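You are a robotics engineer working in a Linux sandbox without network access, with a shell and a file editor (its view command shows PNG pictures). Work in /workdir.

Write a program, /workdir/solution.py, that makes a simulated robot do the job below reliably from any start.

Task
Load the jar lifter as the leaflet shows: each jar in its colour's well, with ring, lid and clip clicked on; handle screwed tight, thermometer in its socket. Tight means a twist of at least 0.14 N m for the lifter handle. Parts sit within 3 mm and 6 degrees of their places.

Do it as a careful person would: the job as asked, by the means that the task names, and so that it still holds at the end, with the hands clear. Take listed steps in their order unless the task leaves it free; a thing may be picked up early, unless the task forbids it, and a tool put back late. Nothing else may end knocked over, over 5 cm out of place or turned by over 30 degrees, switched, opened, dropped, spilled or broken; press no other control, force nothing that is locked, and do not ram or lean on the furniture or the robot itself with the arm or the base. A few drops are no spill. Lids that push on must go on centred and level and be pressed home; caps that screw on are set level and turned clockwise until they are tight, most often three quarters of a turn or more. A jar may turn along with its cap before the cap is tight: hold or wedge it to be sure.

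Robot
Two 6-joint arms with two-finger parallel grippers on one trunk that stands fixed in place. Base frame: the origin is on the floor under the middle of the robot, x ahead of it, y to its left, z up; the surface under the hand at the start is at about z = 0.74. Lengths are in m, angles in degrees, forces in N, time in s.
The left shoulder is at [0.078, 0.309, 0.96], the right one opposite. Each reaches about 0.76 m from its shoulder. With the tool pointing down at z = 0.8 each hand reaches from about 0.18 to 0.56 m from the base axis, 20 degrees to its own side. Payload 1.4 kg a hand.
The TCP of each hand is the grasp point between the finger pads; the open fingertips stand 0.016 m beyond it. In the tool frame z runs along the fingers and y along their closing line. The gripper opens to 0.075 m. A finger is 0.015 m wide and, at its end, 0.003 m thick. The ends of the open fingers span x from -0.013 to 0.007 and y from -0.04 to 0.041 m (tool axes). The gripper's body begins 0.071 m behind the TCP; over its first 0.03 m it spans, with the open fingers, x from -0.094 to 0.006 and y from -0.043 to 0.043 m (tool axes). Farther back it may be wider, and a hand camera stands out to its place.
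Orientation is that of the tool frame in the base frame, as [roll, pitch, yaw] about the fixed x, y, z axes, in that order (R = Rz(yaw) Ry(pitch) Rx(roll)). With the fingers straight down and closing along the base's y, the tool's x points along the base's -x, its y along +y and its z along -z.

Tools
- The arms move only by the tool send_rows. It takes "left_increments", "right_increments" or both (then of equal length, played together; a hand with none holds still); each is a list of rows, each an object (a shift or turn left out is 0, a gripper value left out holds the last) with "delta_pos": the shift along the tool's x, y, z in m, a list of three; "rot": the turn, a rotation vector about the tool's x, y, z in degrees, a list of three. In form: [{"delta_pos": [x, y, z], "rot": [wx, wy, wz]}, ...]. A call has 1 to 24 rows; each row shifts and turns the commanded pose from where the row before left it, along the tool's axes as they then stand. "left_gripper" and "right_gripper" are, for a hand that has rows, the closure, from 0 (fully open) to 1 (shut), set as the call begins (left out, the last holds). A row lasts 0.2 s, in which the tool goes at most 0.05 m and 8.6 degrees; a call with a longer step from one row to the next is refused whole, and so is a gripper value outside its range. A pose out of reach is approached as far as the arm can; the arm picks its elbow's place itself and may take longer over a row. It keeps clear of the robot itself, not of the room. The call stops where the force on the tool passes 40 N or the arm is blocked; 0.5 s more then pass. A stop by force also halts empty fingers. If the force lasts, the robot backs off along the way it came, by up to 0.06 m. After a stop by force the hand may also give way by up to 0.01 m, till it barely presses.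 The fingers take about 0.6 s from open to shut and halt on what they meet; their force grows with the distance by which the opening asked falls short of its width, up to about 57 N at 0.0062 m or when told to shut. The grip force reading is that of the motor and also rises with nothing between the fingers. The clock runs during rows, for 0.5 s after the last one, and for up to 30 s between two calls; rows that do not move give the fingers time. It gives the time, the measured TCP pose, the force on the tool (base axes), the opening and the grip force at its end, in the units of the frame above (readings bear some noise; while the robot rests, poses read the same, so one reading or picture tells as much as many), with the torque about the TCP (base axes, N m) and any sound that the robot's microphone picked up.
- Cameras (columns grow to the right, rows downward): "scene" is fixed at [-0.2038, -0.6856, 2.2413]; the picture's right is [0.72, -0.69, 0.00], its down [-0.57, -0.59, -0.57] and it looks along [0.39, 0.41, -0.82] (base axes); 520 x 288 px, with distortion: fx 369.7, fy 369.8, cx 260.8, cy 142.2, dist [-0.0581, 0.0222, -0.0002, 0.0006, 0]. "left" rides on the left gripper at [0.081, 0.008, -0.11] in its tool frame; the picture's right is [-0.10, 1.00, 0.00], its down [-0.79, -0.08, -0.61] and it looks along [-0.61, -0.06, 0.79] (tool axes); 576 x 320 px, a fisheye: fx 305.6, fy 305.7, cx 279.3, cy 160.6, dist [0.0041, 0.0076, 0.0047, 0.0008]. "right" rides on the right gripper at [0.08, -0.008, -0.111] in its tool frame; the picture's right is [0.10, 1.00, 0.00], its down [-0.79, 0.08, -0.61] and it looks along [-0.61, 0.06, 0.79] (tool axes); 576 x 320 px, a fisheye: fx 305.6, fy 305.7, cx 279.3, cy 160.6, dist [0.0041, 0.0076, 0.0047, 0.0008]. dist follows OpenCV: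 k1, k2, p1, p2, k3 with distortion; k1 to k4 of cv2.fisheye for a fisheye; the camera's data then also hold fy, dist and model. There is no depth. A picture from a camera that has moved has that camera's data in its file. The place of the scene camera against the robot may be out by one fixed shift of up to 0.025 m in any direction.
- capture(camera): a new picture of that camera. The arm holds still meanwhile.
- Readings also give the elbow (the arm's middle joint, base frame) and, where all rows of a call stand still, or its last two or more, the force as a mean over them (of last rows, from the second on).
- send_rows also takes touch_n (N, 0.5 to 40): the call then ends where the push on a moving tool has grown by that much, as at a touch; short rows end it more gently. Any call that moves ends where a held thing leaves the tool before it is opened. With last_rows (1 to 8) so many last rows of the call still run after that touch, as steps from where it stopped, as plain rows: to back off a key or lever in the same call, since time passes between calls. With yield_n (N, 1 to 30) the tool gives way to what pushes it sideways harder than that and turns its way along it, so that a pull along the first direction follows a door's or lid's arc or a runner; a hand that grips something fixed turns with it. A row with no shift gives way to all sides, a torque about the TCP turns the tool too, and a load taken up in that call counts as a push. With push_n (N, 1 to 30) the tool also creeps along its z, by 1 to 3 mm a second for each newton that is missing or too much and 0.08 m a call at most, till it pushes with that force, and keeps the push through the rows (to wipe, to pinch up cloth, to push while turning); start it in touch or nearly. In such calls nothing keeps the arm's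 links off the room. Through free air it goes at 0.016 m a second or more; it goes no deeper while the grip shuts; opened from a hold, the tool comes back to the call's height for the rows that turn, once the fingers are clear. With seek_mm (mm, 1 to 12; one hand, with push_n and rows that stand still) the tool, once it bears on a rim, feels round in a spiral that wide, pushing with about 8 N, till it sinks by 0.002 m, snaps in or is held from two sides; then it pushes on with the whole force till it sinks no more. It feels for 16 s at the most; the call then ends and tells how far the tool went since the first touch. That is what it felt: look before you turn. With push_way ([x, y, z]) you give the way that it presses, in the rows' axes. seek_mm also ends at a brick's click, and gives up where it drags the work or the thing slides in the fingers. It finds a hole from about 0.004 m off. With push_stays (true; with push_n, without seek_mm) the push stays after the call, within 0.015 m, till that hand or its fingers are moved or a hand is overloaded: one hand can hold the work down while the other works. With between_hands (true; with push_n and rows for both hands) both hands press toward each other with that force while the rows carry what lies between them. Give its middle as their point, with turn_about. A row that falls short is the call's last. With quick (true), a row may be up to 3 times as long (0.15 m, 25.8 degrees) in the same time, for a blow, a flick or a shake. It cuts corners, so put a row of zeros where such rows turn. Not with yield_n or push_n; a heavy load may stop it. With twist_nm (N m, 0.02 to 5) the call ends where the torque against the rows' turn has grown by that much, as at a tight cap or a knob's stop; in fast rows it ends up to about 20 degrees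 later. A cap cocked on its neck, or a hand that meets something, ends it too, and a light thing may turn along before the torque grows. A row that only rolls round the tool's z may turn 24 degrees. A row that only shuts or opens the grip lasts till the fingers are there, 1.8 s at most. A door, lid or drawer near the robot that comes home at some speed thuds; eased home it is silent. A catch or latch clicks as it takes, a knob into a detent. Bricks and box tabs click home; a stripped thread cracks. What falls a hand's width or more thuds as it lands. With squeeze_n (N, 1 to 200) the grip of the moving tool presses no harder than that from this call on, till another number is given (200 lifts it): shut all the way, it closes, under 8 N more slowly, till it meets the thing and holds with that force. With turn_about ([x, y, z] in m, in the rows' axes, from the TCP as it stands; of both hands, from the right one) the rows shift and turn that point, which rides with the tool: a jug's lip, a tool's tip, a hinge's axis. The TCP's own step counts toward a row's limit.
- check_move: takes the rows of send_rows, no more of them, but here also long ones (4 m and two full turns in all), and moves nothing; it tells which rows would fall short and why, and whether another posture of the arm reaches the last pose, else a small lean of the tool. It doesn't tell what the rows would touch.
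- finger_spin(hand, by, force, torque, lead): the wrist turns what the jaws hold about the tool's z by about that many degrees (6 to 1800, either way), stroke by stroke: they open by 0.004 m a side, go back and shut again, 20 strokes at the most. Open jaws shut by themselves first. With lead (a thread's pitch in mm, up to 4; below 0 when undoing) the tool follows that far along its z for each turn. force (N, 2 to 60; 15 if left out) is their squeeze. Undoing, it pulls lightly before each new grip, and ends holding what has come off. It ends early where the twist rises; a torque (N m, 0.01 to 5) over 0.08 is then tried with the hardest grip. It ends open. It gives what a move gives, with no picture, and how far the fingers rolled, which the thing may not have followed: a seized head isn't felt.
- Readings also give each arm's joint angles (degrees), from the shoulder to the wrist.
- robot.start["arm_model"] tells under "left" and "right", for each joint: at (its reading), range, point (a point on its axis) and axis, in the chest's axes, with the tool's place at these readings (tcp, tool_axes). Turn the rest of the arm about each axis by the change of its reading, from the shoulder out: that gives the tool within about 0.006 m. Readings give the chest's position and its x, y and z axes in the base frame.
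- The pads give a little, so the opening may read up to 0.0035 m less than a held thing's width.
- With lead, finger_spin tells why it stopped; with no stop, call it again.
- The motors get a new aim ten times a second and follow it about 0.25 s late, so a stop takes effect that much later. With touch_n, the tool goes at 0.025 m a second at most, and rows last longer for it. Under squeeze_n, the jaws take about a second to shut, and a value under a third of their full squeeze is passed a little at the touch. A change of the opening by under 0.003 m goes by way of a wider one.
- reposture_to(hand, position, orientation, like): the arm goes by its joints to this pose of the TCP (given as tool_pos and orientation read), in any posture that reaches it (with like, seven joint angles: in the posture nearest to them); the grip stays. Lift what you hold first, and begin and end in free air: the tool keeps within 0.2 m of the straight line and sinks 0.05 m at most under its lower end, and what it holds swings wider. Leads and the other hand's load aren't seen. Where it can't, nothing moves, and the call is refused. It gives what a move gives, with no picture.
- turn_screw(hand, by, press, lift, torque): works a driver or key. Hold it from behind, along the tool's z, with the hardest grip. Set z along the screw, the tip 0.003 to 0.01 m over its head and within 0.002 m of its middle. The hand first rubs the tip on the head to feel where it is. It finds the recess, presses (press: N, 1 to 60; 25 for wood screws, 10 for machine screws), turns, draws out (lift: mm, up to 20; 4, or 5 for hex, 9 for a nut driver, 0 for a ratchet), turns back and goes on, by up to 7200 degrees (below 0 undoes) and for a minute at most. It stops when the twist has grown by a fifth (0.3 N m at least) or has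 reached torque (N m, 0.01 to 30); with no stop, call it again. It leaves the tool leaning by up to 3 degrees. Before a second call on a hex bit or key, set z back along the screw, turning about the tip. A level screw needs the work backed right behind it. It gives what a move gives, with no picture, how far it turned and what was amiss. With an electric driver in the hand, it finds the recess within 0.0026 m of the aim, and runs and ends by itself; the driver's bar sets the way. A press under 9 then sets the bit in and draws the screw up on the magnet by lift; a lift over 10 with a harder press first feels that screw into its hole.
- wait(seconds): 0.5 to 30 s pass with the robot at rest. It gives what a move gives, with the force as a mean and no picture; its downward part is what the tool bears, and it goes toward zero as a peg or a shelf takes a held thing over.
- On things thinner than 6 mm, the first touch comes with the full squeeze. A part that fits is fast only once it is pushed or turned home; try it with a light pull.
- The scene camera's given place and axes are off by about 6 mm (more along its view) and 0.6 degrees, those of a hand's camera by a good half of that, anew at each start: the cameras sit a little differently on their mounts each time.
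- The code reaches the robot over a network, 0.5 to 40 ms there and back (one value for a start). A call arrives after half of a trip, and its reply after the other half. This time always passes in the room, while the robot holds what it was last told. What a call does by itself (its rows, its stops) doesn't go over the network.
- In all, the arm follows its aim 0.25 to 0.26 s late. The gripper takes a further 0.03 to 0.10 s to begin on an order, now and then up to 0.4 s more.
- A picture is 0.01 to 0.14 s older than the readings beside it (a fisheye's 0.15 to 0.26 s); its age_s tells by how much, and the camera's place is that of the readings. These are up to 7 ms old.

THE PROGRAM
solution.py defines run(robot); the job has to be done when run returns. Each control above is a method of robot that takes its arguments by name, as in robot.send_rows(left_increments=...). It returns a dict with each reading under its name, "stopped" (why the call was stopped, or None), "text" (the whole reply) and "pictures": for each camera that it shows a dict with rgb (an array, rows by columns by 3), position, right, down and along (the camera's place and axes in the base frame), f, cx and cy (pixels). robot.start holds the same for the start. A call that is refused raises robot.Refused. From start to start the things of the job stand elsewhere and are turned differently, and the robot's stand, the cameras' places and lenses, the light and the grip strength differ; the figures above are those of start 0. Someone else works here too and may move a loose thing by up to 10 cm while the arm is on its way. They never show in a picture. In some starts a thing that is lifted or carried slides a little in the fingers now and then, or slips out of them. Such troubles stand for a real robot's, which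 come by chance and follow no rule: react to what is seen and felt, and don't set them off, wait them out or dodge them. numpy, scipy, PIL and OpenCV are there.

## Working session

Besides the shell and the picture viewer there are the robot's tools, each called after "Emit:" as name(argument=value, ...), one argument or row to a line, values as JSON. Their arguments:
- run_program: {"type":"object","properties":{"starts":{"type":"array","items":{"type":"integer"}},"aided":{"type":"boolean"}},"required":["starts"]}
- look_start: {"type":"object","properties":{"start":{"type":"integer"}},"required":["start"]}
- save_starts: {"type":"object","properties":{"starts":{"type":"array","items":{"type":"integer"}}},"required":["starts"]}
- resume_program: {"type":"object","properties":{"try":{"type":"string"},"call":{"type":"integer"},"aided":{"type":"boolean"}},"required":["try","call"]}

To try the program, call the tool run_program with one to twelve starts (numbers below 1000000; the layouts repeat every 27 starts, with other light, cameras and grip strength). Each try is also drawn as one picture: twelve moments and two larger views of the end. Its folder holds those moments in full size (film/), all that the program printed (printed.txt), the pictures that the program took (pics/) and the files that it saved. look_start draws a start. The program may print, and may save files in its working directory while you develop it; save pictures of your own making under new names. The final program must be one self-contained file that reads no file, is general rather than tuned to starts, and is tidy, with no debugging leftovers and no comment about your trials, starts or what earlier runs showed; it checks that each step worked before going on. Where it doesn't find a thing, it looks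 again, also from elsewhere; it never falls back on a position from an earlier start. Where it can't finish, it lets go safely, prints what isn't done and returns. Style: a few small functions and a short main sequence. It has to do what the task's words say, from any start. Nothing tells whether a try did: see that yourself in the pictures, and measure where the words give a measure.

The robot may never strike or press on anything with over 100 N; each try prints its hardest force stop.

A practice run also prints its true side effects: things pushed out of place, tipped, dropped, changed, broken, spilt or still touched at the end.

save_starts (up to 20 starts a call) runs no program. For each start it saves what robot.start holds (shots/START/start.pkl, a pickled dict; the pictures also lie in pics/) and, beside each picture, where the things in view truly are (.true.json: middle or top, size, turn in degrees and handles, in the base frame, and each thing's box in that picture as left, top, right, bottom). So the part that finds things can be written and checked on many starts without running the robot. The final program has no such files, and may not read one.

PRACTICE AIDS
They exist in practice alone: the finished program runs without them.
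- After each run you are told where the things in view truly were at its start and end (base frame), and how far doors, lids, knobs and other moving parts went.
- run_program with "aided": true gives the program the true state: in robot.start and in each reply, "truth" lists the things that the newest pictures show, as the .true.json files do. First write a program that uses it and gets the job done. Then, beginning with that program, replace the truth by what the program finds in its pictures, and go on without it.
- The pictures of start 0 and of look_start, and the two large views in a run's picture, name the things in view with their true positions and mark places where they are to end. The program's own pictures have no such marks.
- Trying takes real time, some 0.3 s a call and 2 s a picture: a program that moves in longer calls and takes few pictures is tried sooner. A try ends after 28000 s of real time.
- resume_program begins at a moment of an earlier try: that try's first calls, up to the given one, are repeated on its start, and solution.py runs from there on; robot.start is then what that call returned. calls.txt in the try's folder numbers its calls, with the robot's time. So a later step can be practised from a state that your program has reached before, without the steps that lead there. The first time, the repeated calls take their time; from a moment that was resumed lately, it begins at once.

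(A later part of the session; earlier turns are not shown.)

```bash
cd /workdir && ls && wc -l src/*.py && cat mk && cat src/a_geom.py src/b_shapes.py src/c_models.py
```

```text
exp
mk
pics
runs
shots
solution.py
src
start0
tools
view
  140 src/a_geom.py
  135 src/b_shapes.py
   23 src/c_models.py
   88 src/d_vision.py
  248 src/e_world.py
  174 src/f_arms.py
   86 src/g_find.py
  105 src/h_plan.py
  104 src/i_look.py
   44 src/j_skills.py
 1147 total
#!/bin/sh
cd /workdir; cat src/[a-y]_*.py exp/dev.py exp/common.py "$@" > solution.py
"""Load the jar lifter: handle, jars, rings, lids, clips, thermometer.

Lengths are in mm and angles in degrees; z is measured from the table top. A pose is a 4 x 4
matrix, and most functions take stacks of them. One Kalman filter holds the errors of both arms and
the poses of all things; each picture updates it by matching the things' edges.
"""
import collections
import copy
import functools
import itertools

import cv2
import numpy as np
from scipy.spatial import ConvexHull
from scipy.spatial.transform import Rotation

# ---------------------------------------------------------------------------------------- poses


def shift(x=0.0, y=0.0, z=0.0):
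    offset = np.stack(np.broadcast_arrays(x, y, z), -1)
    pose = np.tile(np.eye(4), offset.shape[:-1] + (1, 1))
    pose[..., :3, 3] = offset
    return pose


def turn(axis, angle):
    i, j = {"x": (1, 2), "y": (2, 0), "z": (0, 1)}[axis]
    pose = shift(np.zeros(np.shape(angle)))
    pose[..., i, i] = pose[..., j, j] = np.cos(np.radians(angle))
    pose[..., j, i] = np.sin(np.radians(angle))
    pose[..., i, j] = -pose[..., j, i]
    return pose


def nudged(pose, step):
    """The pose shifted by step[:3] and turned about its own origin by the vector step[3:]."""
    step = np.asarray(step, float)
    out = shift(*np.moveaxis(step[..., :3], -1, 0)) @ pose
    out[..., :3, :3] = Rotation.from_rotvec(step[..., 3:], degrees=True).as_matrix() @ pose[..., :3, :3]
    return out


def step_between(start, end):
    spin = Rotation.from_matrix(end[..., :3, :3] @ np.swapaxes(start[..., :3, :3], -1, -2))
    return np.concatenate([spot(end) - spot(start), spin.as_rotvec(degrees=True)], -1)


def spot(pose):
    return pose[..., :3, 3]


def moved(pose, points):
    return points @ np.swapaxes(pose[..., :3, :3], -1, -2) + pose[..., None, :3, 3]


def size(vectors):
    return np.linalg.norm(vectors, axis=-1)


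def angle(y, x):
    return np.degrees(np.arctan2(y, x))


inverse = np.linalg.inv
DOWN = turn("y", 180)

# ----------------------------------------------------------------------------------- kinematics

TABLE = 740.0
SHOULDER = {"left": np.array([60.0, 300, 220]), "right": np.array([60.0, -300, 220])}
AXES = "zyyyxz"
LINKS = [shift(20), shift(z=264), shift(245, 0, 60), shift(z=-74), shift(), shift(-44, 0, -166.3) @ DOWN]
LOWEST = np.array([-140, -80, -71, -175, -85, -115])
HIGHEST = np.array([140, 112, 75, -5, 85, 115])


def pose_from(position, axes):
    """A pose from the robot's readings, which are in metres from the floor."""
    pose = shift(*np.multiply(position, 1000) - [0, 0, TABLE])
    pose[:3, :3] = axes
    return pose


def frames(side, joints):
    """The frames of the six joints and, last, of the tool."""
    out = [shift(*SHOULDER[side])]
    for axis, link, joint in zip(AXES, LINKS, np.moveaxis(joints, -1, 0)):
        out[-1] = out[-1] @ turn(axis, joint)
        out.append(out[-1] @ link)
    return out


def stance_for(side, tool):
    """The arm's heading, its wrist's reach and height, and the tool's spin, tilt and cant."""
    wrist = tool @ inverse(LINKS[5])
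    x, y, z = np.moveaxis(spot(wrist) - SHOULDER[side], -1, 0)
    m = turn("z", -angle(y, x)) @ wrist
    pitch = np.arctan2(m[..., 0, 2], m[..., 2, 2])
    return np.stack([angle(y, x), np.hypot(x, y) - 20 + 74 * np.sin(pitch), z + 74 * np.cos(pitch),
                     angle(m[..., 1, 0], m[..., 0, 0]), angle(-m[..., 2, 0], size(m[..., :2, 0])),
                     angle(m[..., 2, 1], m[..., 2, 2])], -1)


def joints_at(stance):
    """Joint angles for a stance; out of reach, the elbow comes out past its limit."""
    heading, out, up, spin, tilt, cant = np.moveaxis(stance, -1, 0)
    upper, fore = 264, np.hypot(245, 60)
    bend = np.arccos(np.clip((out**2 + up**2 - upper**2 - fore**2) / (2 * upper * fore), -1, 1))
    shoulder = angle(out, up) - angle(fore * np.sin(bend), upper + fore * np.cos(bend))
    elbow, m = np.degrees(bend) - angle(245, 60), turn("z", spin) @ turn("y", tilt) @ turn("x", cant)
    return np.stack([heading, shoulder, elbow, angle(m[..., 0, 2], m[..., 2, 2]) - shoulder - elbow,
                     angle(-m[..., 1, 2], size(m[..., 1, :2])), angle(m[..., 1, 0], m[..., 1, 1])], -1)


def joints_for(side, tool):
    return joints_at(stance_for(side, tool))


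def slack(joints):
    """How far the joints are from the nearest limit."""
    return np.minimum(joints - LOWEST, HIGHEST - joints).min(-1)


def limited(joints):
    return np.clip(joints, LOWEST - 1, HIGHEST + 1)


def torques(chain, point, force):
    """Joint torques (N m) from a force (N) at a point."""
    return np.stack([np.sum(f[..., :3, "xyz".index(axis)] * np.cross(point - spot(f), force), -1)
                     for axis, f in zip(AXES, chain)], -1) / 1000


def weight_torques(chain):
    centres = spot(chain[2]), spot(chain[3]), spot(chain[6] @ shift(-41, 0, -120))
    return sum(torques(chain, centre, [0, 0, -weight]) * (np.arange(6) < bearers)
               for centre, weight, bearers in zip(centres, (12, 9, 9), (2, 3, 6)))


# --------------------------------------------------------------------------------------- shapes


def circle(radius, spacing):
    a = np.linspace(0, 2 * np.pi, max(8, int(2 * np.pi * radius / spacing)), endpoint=False)
    return np.stack([np.cos(a), np.sin(a), 0 * a], 1)


def between(start, end, spacing):
    count = max(1, round(np.linalg.norm(np.subtract(end, start)) / spacing))
    return np.linspace(start, end, 2 * count + 1)[1::2]


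def line(start, end):
    """Rows of point and direction along a straight edge."""
    return [[*point, *(end - start) / size(end - start)] for point in between(start, end, min(2, size(end - start) / 3))]


class Tube:
    """A cylinder along z, with or without a bore."""

    def __init__(self, paint, radius, low, high, bore=0, at=(0, 0)):
        self.paint, self.radius, self.low, self.high, self.bore = paint, radius, low, high, bore
        self.at = np.array([*at, 0.0])
        spacing = 4 + radius / 5
        hoops = [(r, z) for r in between(bore, radius, spacing) for z in (low, high)]
        hoops += [(radius, z) for z in between(low, high, spacing)]
        self.skin = np.vstack([self.at + circle(r, spacing) * r + [0, 0, z] for r, z in hoops])

    def edges(self, eye):
        """Rows of point and direction along the rims and along the outline seen from eye."""
        out = []
        for r, z in itertools.product({self.radius, self.bore} - {0}, (self.low, self.high)):
            ring = circle(r, 2 + r / 20)
            out.append(np.hstack([self.at + ring * r + [0, 0, z], np.cross([0, 0, 1], ring)]))
        x, y, _ = eye - self.at
        for a in np.arctan2(y, x) + np.array([-1, 1]) * np.arccos(min(1, self.radius / np.hypot(x, y))):
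            foot = self.at[:2] + self.radius * np.array([np.cos(a), np.sin(a)])
            out += [[*foot, z, 0, 0, 1] for z in between(self.low, self.high, 3)]
        return np.vstack(out)

    def passed(self, points, eye):
        """How much of the solid lies between each point and the eye."""
        p, d = points - self.at, eye - points + 1e-9
        enter, leave = np.sort([(self.low - p[:, 2]) / d[:, 2], (self.high - p[:, 2]) / d[:, 2]], 0)
        a, b, c = (np.sum(u[:, :2] * v[:, :2], 1) for u, v in ((d, d), (p, d), (p, p)))
        root = np.sqrt(np.maximum(b * b - a * (c - np.square([[self.radius], [self.bore]])), 0))
        span = np.minimum(leave, (root - b) / a).clip(0, 1) - np.maximum(enter, (-root - b) / a).clip(0, 1)
        return np.subtract(*span.clip(0)) * size(d)

    def gap(self, points):
        out = size(points[..., :2] - self.at[:2]) - self.radius
        over = np.maximum(points[..., 2] - self.high, self.low - points[..., 2])
        return np.where((out > 0) & (over > 0), np.hypot(out, over), np.maximum(out, over))


class Fruit(Tube):
    """A cylinder that shows a colour but no sharp edges."""

    def edges(self, eye):
        return np.zeros((0, 6))


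class Hull:
    """The convex solid around some corners."""

    def __init__(self, paint, corners):
        hull = ConvexHull(corners)
        self.paint, self.planes = paint, np.unique(hull.equations.round(6), axis=0)
        pairs = [(i, j) for i, near in enumerate(hull.neighbors) for j in near
                 if i < j and hull.equations[i, :3] @ hull.equations[j, :3] < 0.95]
        ends = [hull.points[np.intersect1d(*hull.simplices[[i, j]])] for i, j in pairs]
        self.lines = np.vstack([line(a, b) for a, b in ends if size(b - a) > 1])
        inner = [between(middle, (middle + 4 * corner) / 5, 9) for face in hull.points[hull.simplices]
                 for middle in [face.mean(0)] for corner in face]
        self.skin = np.vstack(inner)

    def edges(self, eye):
        return self.lines

    def passed(self, points, eye):
        rate = (eye - points) @ self.planes[:, :3].T + 1e-9
        meet = -(points @ self.planes[:, :3].T + self.planes[:, 3]) / rate
        span = np.where(rate > 0, meet, 1).min(1).clip(0, 1) - np.where(rate < 0, meet, 0).max(1).clip(0, 1)
        return span.clip(0) * size(eye - points)

    def gap(self, points):
        return (points @ self.planes[:, :3].T + self.planes[:, 3]).max(-1)


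class Wire:
    """A line to be matched in pictures, with no body."""
    paint = "glass"

    def __init__(self, corners):
        self.skin, self.lines = corners, np.vstack([line(*pair) for pair in zip(corners, corners[1:])])

    def edges(self, eye):
        return self.lines


def box(paint, *spans):
    return Hull(paint, list(itertools.product(*spans)))


def finger(side, opening):
    """Four sections through a finger, from the tip back; the last corner is the front outer one."""
    sections = [(-9, 0, 1.7, 16.1), (-36.6, 1, 6.6, -11.6), (-71.5, 3, 23.8, -52.8), (-92, 3, 23.8, -62)]
    return np.array([[(x, side * (y + 0.523 * opening), z) for x in (back, 4.9) for y in (inner, outer)]
                     for back, inner, outer, z in sections])


@functools.cache
def gripper(opening):
    """The gripper in the tool frame: two pieces for each finger, rack, rail, motor, camera and bracket."""
    fingers = [Hull("black", np.vstack(finger(side, opening)[piece])) for piece in ([0, 1], [1, 2, 3]) for side in (-1, 1)]
    return fingers + [box("black", (-94, 6), (-24 - opening / 2, 35 - opening / 2), (-76, -62)),
                      box("black", (-84, -2), (-53, 53), (-86, -69)),
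                      Tube("black", 30, -200, -86, at=(-44, 0)), Tube("black", 18, -131, -97, at=(84, 0)),
                      box("black", (-20, 84), (-15, 15), (-135, -115))]


def thinned(points, spacing):
    return points[np.unique((points / spacing).round(), axis=0, return_index=True)[1]]


@functools.cache
def probes(opening):
    """Points all over the gripper, closest together at the fingertips."""
    solids = gripper(opening)
    points = np.vstack([s.edges(np.ones(3))[:, :3] for s in solids] + [s.skin for s in solids])
    tips = [finger(side, opening)[0] for side in (-1, 1)]
    return np.vstack([*tips, thinned(points[points[:, 2] > -15], 7), thinned(points[points[:, 2] <= -15], 18)])


WELLS = {"green": (0, 62), "orange": (53.7, -31), "purple": (-53.7, -31)}
JARS = {"gooseberry jar": ("green", "green"), "apricot jar": ("orange", "apricot"), "plum jar": ("purple", "purple")}
SOCKET = (0, -78)
SHAPES = {
    "lifter": [Tube("grey", 98.3, 4, 12), Tube("any", 9, 12, 42, 3.9, SOCKET), Tube("any", 8.5, 12, 25.2),
               Tube("any", 2.7, 25.2, 35.2), *(Tube(paint, 34.1, 12, 27.7, 29, at) for paint, at in WELLS.items())],
    **{jar: [Tube("glass", 28, 0, 70.6), Tube(paint, 18.6, 73, 82.5), Fruit(paint, 18, 2, 60)] for jar, (_, paint) in JARS.items()},
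    "ring": [Tube("red", 28, 0, 4, 22.5)],
    "lid": [Tube("gold", 24, 12.2, 15), Tube("gold", 26.3, 0, 12.2)],
    "clip": [box("black", (-10.2, 10.2), (-7.5, 7.5), (26.4, 37.7)), box("steel", (-31.6, 31.6), (-9, 9), (26, 26.4)),
             box("any", (31.2, 31.6), (-9, 9), (0, 26)), box("any", (-31.6, -31.2), (-9, 9), (0, 26))],
    "handle": [Tube("any", 11.9, 142.3, 146), Tube("black", 15.8, 122, 142.3), Tube("steel", 6.8, 0, 122, 3.3)],
    "thermometer": [Tube("steel", 18.9, 113.2, 126), Tube("steel", 3, 0, 113.2)],
    "block": [box("brown", (-65, 65), (-35, 35), (0, 38))],
    "board": [box("brown", (-125, 125), (-36, 36), (0, 8)), *(Tube("any", 20.5, 8, 24, 0, (x, 0)) for x in (-86, 0, 86))],
    "shelf": [box("black", (-120, 140), (-460, 460), (90, 165))],
}
# How things that don't stand upright lie on the table, with their heads at the origin.
LYING = {"handle": shift(z=16.7) @ turn("x", 85.8) @ shift(z=-132), "thermometer": shift(z=19.7) @ turn("x", 82) @ shift(z=-120)}
# After how many degrees each thing that isn't round looks the same again.
TURNS = {"lifter": 360, "handle": 360, "thermometer": 360, "clip": 180, "block": 180, "board": 180}
STOCK = ["lifter", *["ring"] * 3, "board", "block", *JARS, *["lid"] * 3, "handle", *["clip"] * 3, "thermometer"]
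```

```bash
cd /workdir && cat src/d_vision.py src/e_world.py
```

```text
# ------------------------------------------------------------------------------------- pictures

# A tint is log(red / green), log(green / blue) and log(brightness), shifted so that the table reads WOOD.
# Glare pales a paint, so each is a line from a pale to a deep tint, with a width and a range of brightness.
WOOD = np.array([0.3, 0.36, 0])
PAINTS = {
    "green": ((-0.03, 0.2), (-0.25, 1.1), 0.06, (-9, 9)),
    "orange": ((0.3, 0.5), (0.68, 0.95), 0.06, (-9, 9)),
    "purple": ((0.17, -0.07), (0.7, -0.5), 0.07, (-9, 9)),
    "apricot": ((0.21, 0.11), (0.54, 0.52), 0.03, (-0.8, 9)),
    "red": ((0.62, 0.27), (1.1, 0.33), 0.08, (-9, 9)),
    "gold": ((0.08, 0.29), (0.25, 0.8), 0.04, (-9, 9)),
    "brown": ((0.28, 0.24), (0.56, 0.51), 0.024, (-9, 9)),
    "steel": ((0, 0), (0.14, 0.17), 0.04, (-0.2, 9)),
    "black": ((-0.02, -0.02), (0.08, 0.06), 0.04, (-9, -0.25)),
    "grey": ((0, 0), (0.1, 0.12), 0.05, (-9, 9)),
}


def blurred(image, sigma):
    return cv2.GaussianBlur(image, (0, 0), sigma)


def lookup(image, pixels):
    u, v = np.moveaxis((pixels + 0.5).astype(np.int32), -1, 0)
    return image[v.clip(0, image.shape[0] - 1), u.clip(0, image.shape[1] - 1)]


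class Picture:
    """A hand camera's picture, with maps of its edges' directions and of its paints."""

    def __init__(self, data, hand):
        self.data, self.hand, self.camera = data, copy.copy(hand), hand.camera(hand.world.state)
        self.rgb = blurred(data["rgb"].astype(np.float32), 0.6)
        self.inside = np.pad(np.ones(np.subtract(self.rgb.shape[:2], 8), bool), 4)
        self.free = self.inside & ~self.cover(hand.pose(), gripper(round(hand.opening))[:6])
        red, green, blue = np.moveaxis(np.log(self.rgb + 10), -1, 0)
        self.tint = np.dstack([red - green, green - blue, (red + green + blue) / 3])
        dx, dy = (cv2.Sobel(self.tint * np.float32([1.5, 1, 1]), -1, *d) / 8 for d in ((1, 0), (0, 1)))
        strength = np.sum(dx * dx + dy * dy, 2, keepdims=True) + 0.05**2
        self.grain = np.dstack([np.sum(dy * dy - dx * dx, 2), -2 * np.sum(dx * dy, 2)]) / strength
        table = self.pixels(np.mgrid[200:650:15, -550:550:15, :1].reshape(3, -1).T)
        table = lookup(self.tint, table[lookup(self.free, table)])
        hand.table_tints += [np.median(table, 0)] if len(table) > 200 else []
        self.tint += np.float32(WOOD - np.median(hand.table_tints or [(0.25, 0.25, 4.6)], 0))
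        self.paints = {"glass": self.free, "any": self.free}

    def project(self, points):
        """Pixels of points that are given in the camera's frame."""
        lens, off = self.data, size(points[..., :2]) + 1e-9
        a = np.minimum(np.arctan2(off, points[..., 2]), 1.4)
        scale = a * np.polyval([*lens["dist"][::-1], 1], a * a) / off
        return points[..., :2] * scale[..., None] * [lens["f"], lens["fy"]] + [lens["cx"], lens["cy"]]

    def pixels(self, points):
        return self.project(moved(inverse(self.camera), points))

    def cover(self, pose, solids):
        """The pixels on or next to some solids."""
        cover = np.zeros(self.inside.shape, np.uint8)
        for solid in solids:
            outline = self.pixels(moved(pose, np.vstack([solid.skin, solid.edges(np.ones(3))[:, :3]])))
            cv2.fillConvexPoly(cover, cv2.convexHull(outline.round().astype(np.int32)), 1)
        return cv2.dilate(cover, np.ones((7, 7), np.uint8)) > 0

    def paint(self, name):
        """How well each pixel fits a paint, from 0 to 1."""
        if name not in self.paints:
            pale, deep, width, lights = map(np.float32, PAINTS[name])
            colour, way, light = self.tint[..., :2] - pale, deep - pale, self.tint[..., 2]
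            aside = size(colour - (colour @ way / (way @ way)).clip(0, 1)[..., None] * way)
            miss = (2 * aside / width - 2).clip(0) ** 2 + ((light - light.clip(*lights)) / 0.2) ** 2
            self.paints[name] = np.exp(-miss.clip(0, 20)) * self.free
        return self.paints[name]

    def edges_near(self, pixels, normals, reach):
        """How far along each normal the likeliest edge lies, and whether there is one."""
        steps = np.arange(-reach - 0.75, reach + 0.8, 0.25)
        grid = (pixels[:, None] + normals[:, None] * steps[:, None]).astype(np.float32)
        colours = cv2.remap(self.rgb, grid[..., 0], grid[..., 1], cv2.INTER_CUBIC)
        slope, steps = size(colours[:, 4:] - colours[:, :-4]), steps[3:-3]
        before, here, after = slope[:, :-2], slope[:, 1:-1], slope[:, 2:]
        peaks = here * (here >= np.maximum(before, after)) * np.exp(-(steps / reach) ** 2)
        best = np.arange(len(pixels)), peaks.argmax(1)
        fine = (before - after)[best] / np.minimum((before - 2 * here + after)[best], -1e-6) / 8
        return steps[best[1]] + fine.clip(-0.2, 0.2), peaks[best] > 3


# ---------------------------------------------------------------------------------------- world


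class World:
    """The filter's state and covariance, and the things whose poses it holds."""

    def __init__(self):
        self.state, self.cov, self.random = np.zeros(0), np.zeros((0, 0)), np.random.default_rng(0)
        self.arms, self.things = [], [Thing(self, "shelf")]
        self.stock = [Thing(self, kind) for kind in STOCK]
        self.lifter = self.stock[0]

    def loose(self, kinds=STOCK):
        """The things that are known to stand or lie on the table."""
        return [thing for thing in self.things if thing.base is self and thing.kind in kinds]

    def claim(self, spread):
        """Add states with these standard deviations, and return their indices."""
        count = len(spread)
        self.state, self.cov = np.pad(self.state, (0, count)), np.pad(self.cov, (0, count))
        slots = np.arange(len(self.state))[-count:]
        self.fade(slots, spread, 0)
        return slots

    def fade(self, slots, spread, keep=1.0):
        """Keep a share of what is known about some states, and add fresh doubt."""
        scale = np.ones(len(self.state))
        scale[slots] = keep
        self.state, self.cov = self.state * scale, self.cov * np.outer(scale, scale)
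        self.cov[slots, slots] += np.square(spread)

    def pose(self, state=None):
        return np.eye(4)

    def unhidden(self, points, eye, things):
        depth = np.zeros(len(points))
        for thing in things:
            local = moved(inverse(thing.pose()), np.vstack([points, eye]))
            depth += sum(s.passed(local[:-1], local[-1]) for s in thing.solids if s.paint != "glass")
        return depth < 0.5

    def gaps(self, points, skip=(), floor=0):
        """How far each point is from the table and from the things."""
        gaps = points[..., 2] - floor
        for thing in self.things:
            pose = thing.pose()
            near = size(points - spot(pose)) < thing.extent + 70
            if thing not in skip and near.any():
                berth = 30 * (thing.kind == "hand")
                gaps[near] = np.minimum(gaps[near], thing.gap(moved(inverse(pose), points[near])) - berth)
        return gaps


class Thing:
    """Some solids that ride on a base: the world, a hand or another thing."""

    def __init__(self, world, kind, solids=None):
        self.world, self.kind, self.solids = world, kind, solids or SHAPES[kind]
        self.skin = np.vstack([solid.skin for solid in self.solids])
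        self.slots, self.extent = world.claim([0.01] * 6), size(self.skin).max()
        self.base, self.pivot, self.place = world, np.eye(4), np.eye(4)

    def rides_on(self, thing):
        return self is thing or isinstance(self.base, Thing) and self.base.rides_on(thing)

    def gap(self, points):
        return np.min([solid.gap(points) for solid in self.solids], 0)

    def put(self, base, pose, spread, pivot=None):
        """Set it on a base; the spread is along and about the base's axes, at a pivot."""
        place = inverse(base.pose()) @ pose
        self.base, self.pivot = base, shift(*spot(place if pivot is None else inverse(base.pose()) @ pivot))
        self.place = inverse(self.pivot) @ place
        self.world.fade(self.slots, spread, 0)
        return self

    def lay(self, pose, doubt):
        """Set it on the table; a lying thing may also lean on something."""
        lying = self.kind in LYING
        yaw, tilt = doubt * 40 / self.extent * (self.kind in TURNS) + 0.01, 0.5 * doubt * lying + 0.04
        head = pose @ inverse(LYING[self.kind]) @ shift(z=18) if lying else None
        return self.put(self.world, pose, [doubt, doubt, tilt / 2, tilt, tilt, yaw], head)

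    def pose(self, state=None):
        state = self.world.state if state is None else state
        return self.base.pose(state) @ nudged(self.pivot, state[..., self.slots]) @ self.place


class Match:
    """The best fit of a thing to a picture, within what the filter allows."""

    def __init__(self, picture, thing):
        self.picture, self.thing, self.world = picture, thing, thing.world
        self.mask = picture.inside if thing.kind == "fingers" else picture.free
        self.edge = self.colour = self.seen = self.merit = 0.0
        self.z = np.zeros(6)
        root = np.linalg.cholesky(self.world.cov + 1e-9 * np.eye(len(self.world.cov)))
        doubt = step_between(self.relative(self.world.state), self.relative(self.world.state + root.T / 100))
        self.modes = np.linalg.svd(doubt, full_matrices=False)[0].T @ root.T
        ray = np.linspace(spot(picture.camera), spot(thing.pose()), 20)
        self.screens = [t for t in self.world.things if t not in (thing, picture.hand.body)
                        and np.min(size(ray - spot(t.pose())) - np.linspace(10, 10 + thing.extent, 20)) < t.extent]
        if self.outline(loosely=True):
            fits = [copy.copy(self).fit(z) for z in (self.z, self.search())]
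            vars(self).update(vars(max(fits, key=lambda m: m.merit - 0.003 * m.z @ m.z)))

    def fit(self, z):
        self.z = z
        if all(self.outline() and self.refine(reach) for reach in (3, 2)):
            self.edge = np.mean(self.trust * np.exp(-self.miss**2 / 2))
            fits = [lookup(self.picture.paint(p), self.pixels(skin)[0]).mean() for p, skin in self.skins.items()]
            self.colour = np.mean(fits or self.edge)
            self.merit = 0.8 * self.edge + 0.2 * self.colour
        return self

    def relative(self, state):
        return inverse(self.picture.hand.camera(state)) @ self.thing.pose(state)

    def pixels(self, points):
        """Where points of the thing show, and how that changes with the six modes of doubt."""
        z = self.z + np.eye(7, 6, -1) / 100
        pixels = self.picture.project(moved(self.relative(self.world.state + z @ self.modes), points))
        return pixels[0], (pixels[1:] - pixels[0]) * 100

    def outline(self, loosely=False):
        """Choose the edge and skin points that can be seen; False if they are too few."""
        thing, mask = self.thing, self.picture.inside if loosely else self.mask
        eye = spot(inverse(self.relative(self.world.state + self.z @ self.modes)))

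        def bare(points, things):
            return self.world.unhidden(moved(thing.pose(), points), moved(thing.pose(), eye)[0], things)

        lines = np.vstack([s.edges(eye) for s in thing.solids])
        lines = lines[bare(lines[:, :3], [thing])]
        shown = bare(lines[:, :3], self.screens) & lookup(self.mask, self.pixels(lines[:, :3])[0])
        self.points, self.seen = lines[shown, :3], shown.mean()
        along = self.pixels(self.points + lines[shown, 3:] / 10)[0] - self.pixels(self.points)[0]
        du, dv = (along / (size(along)[:, None] + 1e-9)).T
        self.normals, self.grain = np.stack([dv, -du], 1), np.stack([du * du - dv * dv, 2 * du * dv], 1)
        self.skins = {}
        for paint in sorted({s.paint for s in thing.solids} & set(PAINTS)):
            skin = np.vstack([s.skin for s in thing.solids if s.paint == paint])
            skin = skin[bare(skin, self.screens + [thing]) & lookup(self.picture.free, self.pixels(skin)[0])]
            if len(skin) > 3:
                self.skins[paint] = skin[::1 + len(skin) // 40]
        return len(self.points) >= 12

    def search(self):
        """Try many poses against ever sharper maps of edges and paints."""
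        rng, few = np.random.default_rng(0), slice(None, None, 1 + len(self.points) // 150)
        best, width = np.zeros((1, 6)), 1.3 * np.eye(6)
        for sigma in (6, 3, 1.5, 0.8):
            start, slopes = self.pixels(self.points[few])
            axes, spread, _ = np.linalg.svd(slopes.reshape(6, -1) / np.sqrt(len(start)), full_matrices=False)
            if spread[0] < 1.5 * sigma and sigma > 1:
                continue
            z = best[rng.integers(len(best), size=1500)] + rng.normal(size=(1500, 6)) @ width
            grain = blurred(self.picture.grain * self.mask[..., None], sigma)
            score = np.sum(lookup(grain, start + np.tensordot(z - self.z, slopes, 1)) * self.grain[few], 2).mean(1)
            for paint, skin in self.skins.items():
                start, slopes = self.pixels(skin)
                fits = lookup(blurred(self.picture.paint(paint), sigma), start + np.tensordot(z - self.z, slopes, 1))
                score += 0.6 * fits.mean(1) / len(self.skins)
            best = z[np.argsort(0.004 * np.sum(z * z, 1) - score)[:15]]
            self.z, width = best[0], (axes * np.minimum(0.7, 0.8 * sigma / (spread + 1e-9))).T
        return self.z

    def refine(self, reach):
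        start = self.pixels(self.points)[0]
        offset, found = self.picture.edges_near(start, self.normals, reach)
        goal = start + self.normals * offset[:, None]
        self.trust = found * (np.sum(lookup(self.picture.grain, goal) * self.grain, 1) / 0.4).clip(0, 1)
        for _ in range(4):
            pixels, slopes = self.pixels(self.points)
            self.miss, rows = np.sum((goal - pixels) * self.normals, 1), np.sum(slopes * self.normals, 2)
            weight = self.trust / (1 + (4 * self.miss / reach) ** 2) / (0.3 + len(goal) / 150)
            self.information = (rows * weight) @ rows.T + np.eye(6)
            self.z = self.z + np.linalg.solve(self.information, rows @ (weight * self.miss) - self.z)
        return True

    def accept(self):
        self.world.state = self.world.state + self.z @ self.modes
        self.world.cov = self.world.cov - self.modes.T @ (np.eye(6) - inverse(self.information)) @ self.modes


def sight(picture, thing):
    """Update the filter if a picture shows a thing; False if it plainly isn't there, None if it can't be told."""
    match = Match(picture, thing)
    if match.seen > 0.15 and match.merit > 0.42 and size(match.z) < 5.5:
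        match.accept()
        return True
    return False if match.seen > 0.6 else None


PLAY = np.array([0.1, 0.08, 0.08, 0.12, 0.12, 0.12])
BACKLASH = np.array([0.17, 0, 0, 0.1, 0.1, 0.05])
STIFFNESS = np.radians([80, 80, 80, 10, 10, 10])  # N m per degree


class Hand:
    """Where a hand truly is: its motors' readings, corrected by the filter."""

    def __init__(self, world, side):
        self.world, self.side, self.joints, self.aim = world, side, np.zeros(6), None
        self.offset, self.sag = world.claim([0.8, 0.8, 1, 2, 2, 2]), world.claim([0.01, 0.1, 0.2, 0.4, 0.4, 0.01])
        self.foot, self.mount = world.claim([10, 3, 3, 0.3, 0.8, 0.01]), world.claim([3, 2, 3.5, 0.3, 0.3, 0.3])
        self.play, self.table_tints = world.claim(PLAY), []
        self.sign = np.sign(SHOULDER[side][1])
        self.lens = shift(80.3, 7.9 * self.sign, -110.8) @ turn("z", 90 + 5.6 * self.sign) @ turn("x", -37.74)

    def pose(self, state=None):
        x = self.world.state if state is None else state
        joints = self.joints + self.lash + x[..., self.offset] + x[..., self.sag] * self.load + x[..., self.play]
        return self.footing(x) @ frames(self.side, joints)[6]

    def footing(self, state):
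        foot = shift(*SHOULDER[self.side])
        return nudged(foot, state[..., self.foot]) @ inverse(foot)

    def error_at(self, joints):
        x = self.world.state
        return x[self.offset] + x[self.sag] * weight_torques(frames(self.side, joints))

    def frames_at(self, joints):
        return self.footing(self.world.state) @ np.array(frames(self.side, joints + self.error_at(joints)))

    def joints_to(self, tool):
        joints = joints_for(self.side, inverse(self.footing(self.world.state)) @ tool)
        return joints - self.error_at(joints)

    def camera(self, state):
        return self.pose(state) @ nudged(self.lens, state[..., self.mount])

    def read(self, reply):
        axes = Rotation.from_euler("xyz", reply[self.side + "_orientation"], degrees=True).as_matrix()
        self.reply, self.opening = reply, reply[self.side + "_opening"] * 1000
        self.halted = reply["stopped"] or "out of reach" * ("out of reach" in reply["text"])
        self.locate(pose_from(reply[self.side + "_tool_pos"], axes), self.aim is None or self.halted)

    def locate(self, tool, new_aim=False):
        joints = joints_for(self.side, tool)
        keep = np.exp(-np.abs(joints - self.joints) / 3)
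        self.world.fade(self.play, PLAY * np.sqrt(1 - keep**2), keep)
        self.joints, self.aim = joints, joints if new_aim else self.aim
        self.load = weight_torques(frames(self.side, joints))
        self.lash = BACKLASH * np.tanh((self.load - STIFFNESS * (self.aim - joints)) / np.repeat([0.2, 0.05], 3))
```

```bash
cd /workdir && cat src/f_arms.py src/g_find.py
```

```text
# ----------------------------------------------------------------------------------------- arms

BAND = np.array([0.3, 0.75, 0.3, 0.4, 0.3, 0.3])  # friction lets each joint trail its aim by so much
SCATTER = np.array([0.07, 0.15, 0.3, 0.25, 0.15, 0.1])  # and stops it so unevenly
SUBSETS = np.array(list(itertools.product((0, 1), repeat=6))[1:])


class Setback(Exception):
    """A step did not work; it may be tried again."""


def links(chain):
    """Points along the forearm and the wrist's motor."""
    forearm = np.linspace(spot(chain[2] @ shift(60, 0, 60)), spot(chain[3]), 6)
    return np.stack([*forearm, *(spot(chain[4] @ shift(x)) for x in (0, 40, 78))], -2)


def detours(ends):
    """Joint paths between two stances: straight, then ever higher, then at random."""
    rng = np.random.default_rng(0)
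    for n in range(-1, 100):
        over = ends.copy()
        if n >= 0:
            over[:, 2] = ends[:, 2].max() + 45 * (n % 5)
            over += (n > 4) * rng.uniform([-25, -200, -50, -30, -20, -15], [25, 30, 0, 30, 20, 15], (1 + n % 2, 6))
            over[:, 2] = over[:, 2].clip(None, 440)
            over[:, 1] = over[:, 1].clip(120, np.sqrt(514**2 - over[:, 2] ** 2))
        legs = [np.linspace(a, b, 1 + int(np.ceil(size((b - a) / [2.5, 20, 20, 6, 4, 4]))))[1:]
                for a, b in itertools.pairwise([ends[0], *over, ends[1]])]
        yield limited(joints_at(np.vstack([ends[0], *legs])))


class Arm(Hand):
    def __init__(self, robot, world, side):
        super().__init__(world, side)
        self.robot, self.held, self.droop = robot, None, np.zeros(6)
        self.read(robot.start)
        self.body, self.fingers = (Thing(world, kind, gripper(75)).put(self, self.pose(), 0.01) for kind in ("hand", "fingers"))
        self.home = shift(200, 500 * self.sign, 260) @ turn("z", 55 * self.sign) @ DOWN
        world.arms.append(self)
        world.things.append(self.body)

    @property
    def other(self):
        return next(arm for arm in self.world.arms if arm is not self)

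    def grasp(self):
        """The pose of the held part in the tool's frame."""
        return inverse(self.pose()) @ self.held.pose()

    def send(self, path=(), opening=None, **options):
        """Play a path of joint aims as rows, and come to rest."""
        aims = [self.aim]
        for aim in path:
            step = step_between(*frames(self.side, np.array([aims[-1], aim]))[6])
            aims += list(np.linspace(aims[-1], aim, 2 + int(max(size(step[:3]) / 40, size(step[3:]) / 7)))[1:])
        tools = frames(self.side, np.array(aims + aims[-1:] * 2))[6]
        rows = [{"delta_pos": (step[:3] / 1000).tolist(), "rot": step[3:].tolist()}
                for step in step_between(np.eye(4), inverse(tools[:-1]) @ tools[1:])]
        if opening is not None:
            options[self.side + "_gripper"] = float(np.clip(1 - opening / 75, 0, 1))
        self.aim = aims[-1]
        for first in range(0, len(rows), 24):
            self.read(self.robot.send_rows(**{self.side + "_increments": rows[first:first + 24]}, **options))
            self.body.solids = gripper(round(self.opening))
            if self.halted:
                return False
        return True

    def grip(self, opening, squeeze=200):
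        self.send([self.aim] * 5, opening, squeeze_n=squeeze)

    def follow(self, path, free=True, **options):
        """Lead the joints along a path, ahead of their friction; in free air, learn how they droop."""
        path = limited(path)
        ways = np.sign(np.diff([self.joints, *path], axis=0).round(3))
        if not self.send(path + self.droop + BAND * ways, **options) and free:
            raise Setback(f"the {self.side} arm was stopped: {self.halted}")
        if free:
            self.droop = (self.droop + 0.6 * (path[-1] - self.joints)).clip(-3, 3)

    def glide(self, goal, pace=8, **options):
        """Move the tool in a straight line, by so many mm a row."""
        step = step_between(self.pose(), goal)
        shares = np.linspace(0, 1, 2 + int(size(step * [1, 1, 1, 2, 2, 2]) / pace))
        path = self.joints_to(nudged(self.pose(), shares[:, None] * step))
        self.follow(path[1:] - path[0] + self.joints, **options)

    def settle(self, goal, allowed, point=np.eye(4), tries=5):
        """Twitch as few joints as will do, until a point on the tool is as near its goal as allowed.

        Sideways errors are those that would be left if the shoulder alone brought the point to the goal's height.
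        Tells how many twitches it took.
        """
        for n in range(tries):
            here = self.frames_at(self.joints + np.eye(7, 6, -1))[6] @ point
            slopes, weights = step_between(here[0], here[1:]), np.eye(6) / allowed
            weights[2, :2] = -slopes[1, :2] / slopes[1, 2] / allowed[:2]
            error, slopes = step_between(self.pose() @ point, goal @ point) @ weights, slopes @ weights
            if size(error) < 1:
                return n
            steps = error @ np.linalg.pinv(SUBSETS[:, :, None] * slopes)
            cost = size(error - steps @ slopes) ** 2 + SUBSETS @ (SCATTER * size(slopes)) ** 2 + size(steps / 5) ** 2
            self.follow([self.joints + steps[cost.argmin()]])
        return tries

    def dipped(self, joints, depth):
        """Joint angles that have the tool so much lower by the shoulder alone, which keeps it from straying."""
        reach = size((spot(frames(self.side, joints)[6]) - SHOULDER[self.side])[:2]) - 20
        return joints + np.multiply.outer(angle(depth, reach), np.arange(6) == 1)

    def push(self, force, point):
        """The joint aims that make the arm bear on a point with a force, without moving."""
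        turning = torques(self.frames_at(self.joints), point, force) / STIFFNESS
        return self.joints + self.droop + turning + BAND * np.tanh(2 * turning / BAND)

    def room(self, joints, opening, skip=()):
        """The clearance to spare at these joint angles, for the arm and for what it holds."""
        chain, points = self.frames_at(joints), probes(round(opening))
        margins = 1 + 0.04 * (16 - points[:, 2])
        if self.held and self.held not in skip:
            load = moved(inverse(self.pose()) @ self.held.pose(), thinned(self.held.skin, 8))
            points, margins = np.vstack([points, load]), np.append(margins, np.ones(len(load)))
        points, margins = np.concatenate([moved(chain[6], points), links(chain)], -2), np.append(margins, [42] * 9)
        room = (self.world.gaps(points, (self.body, self.held, *skip)) - margins).min(-1)
        if self.other.body in skip:
            return room
        apart = size(points[..., None, :] - links(self.other.frames_at(self.other.joints))).min(-1)
        return np.minimum(room, (apart - margins - 45).min(-1))

    def strain(self, tools, opening, skip=(), berth=0):
        """How awkward each tool pose is: infinite where it is out of reach or collides."""
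        joints = self.joints_to(tools)
        cost, able = np.full(tools.shape[:-2], np.inf), slack(joints) > 0
        room = self.room(joints[able], opening, skip) - berth
        cost[able] = np.where(room > 0, np.exp(-room.clip(0) / 3) + np.exp(-slack(joints[able]) / 5), np.inf)
        return cost

    def route(self, goal, opening):
        """The joint path to a pose that leaves the most room, or None."""
        best, most = None, -4.0
        for path in detours(stance_for(self.side, frames(self.side, np.array([self.joints, self.joints_to(goal)]))[6])):
            room, steps = self.room(path, opening), 1.5 * np.arange(len(path))
            spare = (room - np.minimum(room[0] + steps, room[-1] + steps[::-1]).clip(None, 18)).min()
            if spare > most:
                best, most = path, spare
            if spare > -0.5:
                break
        return best

    def travel(self, goal, opening=None):
        path = self.route(goal, max(self.opening, opening or 0))
        if path is None:
            raise Setback(f"the {self.side} arm finds no free way")
        self.follow(path[-max(1, len(path) - 1):], opening=opening)

    def picture(self):
        """A new picture; its camera's place tells how far the arm has crept since the last reading."""
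        data = self.robot.capture(camera=self.side)["pictures"][self.side]
        self.locate(pose_from(data["position"], np.transpose([data["right"], data["down"], data["along"]])) @ inverse(self.lens))
        return Picture(data, self)

    def fit_fingers(self, picture):
        """Learn from the fingers' outline how the camera sits on its mount."""
        self.fingers.solids = [Wire(np.vstack([f[0, 2], f[:3, 3]])) for f in (finger(s, self.opening) for s in (-1, 1))]
        sight(picture, self.fingers)

    def look(self, *things):
        """Take a picture, and tell for each thing whether it was where it should be."""
        picture = self.picture()
        return [sight(picture, thing) for thing in things]


# -------------------------------------------------------------------------------- finding things

CELL = 4
TABLE_SPAN = np.array([(140, -720), (920, 720)])


class Finder:
    """Finds things on a part of the table, from the paints that some pictures show at each height."""

    def __init__(self, world, pictures, span=TABLE_SPAN):
        self.world, self.pictures, self.rays = world, pictures, {}
        self.x, self.y = np.meshgrid(*(np.arange(*ends, CELL) for ends in np.transpose(span)), indexing="ij")

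    def unexplained(self, picture, sought):
        share = picture.free.astype(np.float32)
        for thing in self.world.things:
            for solid in thing.solids if thing.kind in STOCK and not thing.rides_on(sought) else ():
                share *= 1 - picture.cover(thing.pose(), [solid]) * picture.paint(solid.paint)
        return share

    def layer(self, paint, level):
        """How well each cell at a height shows a paint, mostly as the nearest cameras see it."""
        if level not in self.rays:
            cells = np.dstack([self.x, self.y, np.full(self.x.shape, level * CELL)])
            self.rays[level] = [(np.int16(p.pixels(cells) + 0.5), np.float32(500 / size(cells - spot(p.camera))) ** 4)
                                for p in self.pictures]
        weights = [near * lookup(share, pixels) for share, (pixels, near) in zip(self.shares, self.rays[level])]
        fits = [lookup(p.paint(paint), pixels) for p, (pixels, _) in zip(self.pictures, self.rays[level])]
        layer = np.sum(np.multiply(weights, fits), 0) / (np.sum(weights, 0) + 0.1)
        if paint == "steel":  # wide grey areas are paper
            layer *= 1 - cv2.dilate(np.uint8(blurred(self.layer("grey", level), 6) > 0.62), np.ones((9, 9)))
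        return layer

    def guesses(self, thing):
        """Poses where a thing's paints show on it and not beside it, the likeliest first."""
        yaws = turn("z", np.arange(0, TURNS.get(thing.kind, 1), 5 if thing.extent > 70 else 12))
        rests = shift(z=[20, 0]) if thing.kind == "ring" else yaws @ LYING.get(thing.kind, np.eye(4))
        self.shares, layer = [self.unexplained(p, thing) for p in self.pictures], functools.cache(self.layer)
        rng, scores = np.random.default_rng(0), np.zeros((len(rests), *self.x.shape), np.float32)
        painted = [solid for solid in thing.solids if solid.paint in PAINTS]
        for solid in painted:
            top = solid.skin[solid.gap(solid.skin + rests[0, 2, :3]) > 0.3]
            around = rng.choice(top, 400) + rng.normal(0, [12, 12, 0], (400, 3)) @ rests[0, :3, :3]
            points = np.vstack([top[np.arange(24) * len(top) // 24], around[thing.gap(around) > 8][:24]])
            for score, cells in zip(scores, (moved(rests, points) / CELL).round().astype(int)):
                fits = [np.roll(layer(solid.paint, k), (-i, -j), (0, 1)) for i, j, k in cells]
                score += np.log(np.clip(sum(fits[:24]) / 24 - sum(fits[24:]) / 28, 0.02, 1)) / len(painted)
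        while scores.max() > np.log(0.06):
            n, i, j = np.unravel_index(scores.argmax(), scores.shape)
            yield shift(self.x[i, j], self.y[i, j]) @ rests[n]
            alike = size(step_between(rests[n], rests) / [1, 1, 10, 1, 1, 30]) < 1
            scores[alike[:, None, None] & (np.hypot(self.x - self.x[i, j], self.y - self.y[i, j]) < 25)] = -9

    def check(self, thing):
        """Match a thing in the pictures that show it best, and tell how well it fits."""
        skin, fits, weights = moved(thing.pose(), thing.skin), [0], [0.03]
        views = [(lookup(p.free, p.pixels(skin)).mean() ** 2 * 400 / size(skin - spot(p.camera)).mean(), p) for p in self.pictures]
        for worth, picture in sorted(views, key=lambda view: -view[0])[:3]:
            self.world.fade(picture.hand.play, PLAY, 0)
            match = Match(picture, thing)
            fits, weights = fits + [match.merit], weights + [worth * match.seen**2]
            if match.merit > 0.42:
                match.accept()
            elif match.seen > 0.8:
                break
        skin = moved(thing.pose(), thing.skin)
        gaps = self.world.gaps(skin, [t for t in self.world.things if t.rides_on(thing)], -5)
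        return np.average(fits, weights=weights) * (np.mean(gaps < 2) < 0.5 and skin[:, 0].mean() > TABLE_SPAN[0, 0])

    def find(self, thing, doubt=5):
        """Put a thing where it fits best, its known place first; False, with nothing changed, if it fits nowhere."""
        world, best, most = self.world, None, 0.52
        before = world.state, world.cov, dict(vars(thing))
        for n, pose in zip(range(20), itertools.chain([thing.pose()] * (thing in world.things), self.guesses(thing))):
            merit = self.check(thing.lay(pose, doubt + thing.extent / 25))
            if merit > most:
                best, most = (world.state, world.cov, dict(vars(thing))), merit
            world.state, world.cov, thing.__dict__ = *before[:2], dict(before[2])
            if most > 0.58 + 0.15 / (1 + n):
                break
        self.note = most
        if best:
            world.state, world.cov, thing.__dict__ = best
            world.things += [thing] * (thing not in world.things)
        return bool(best)
```

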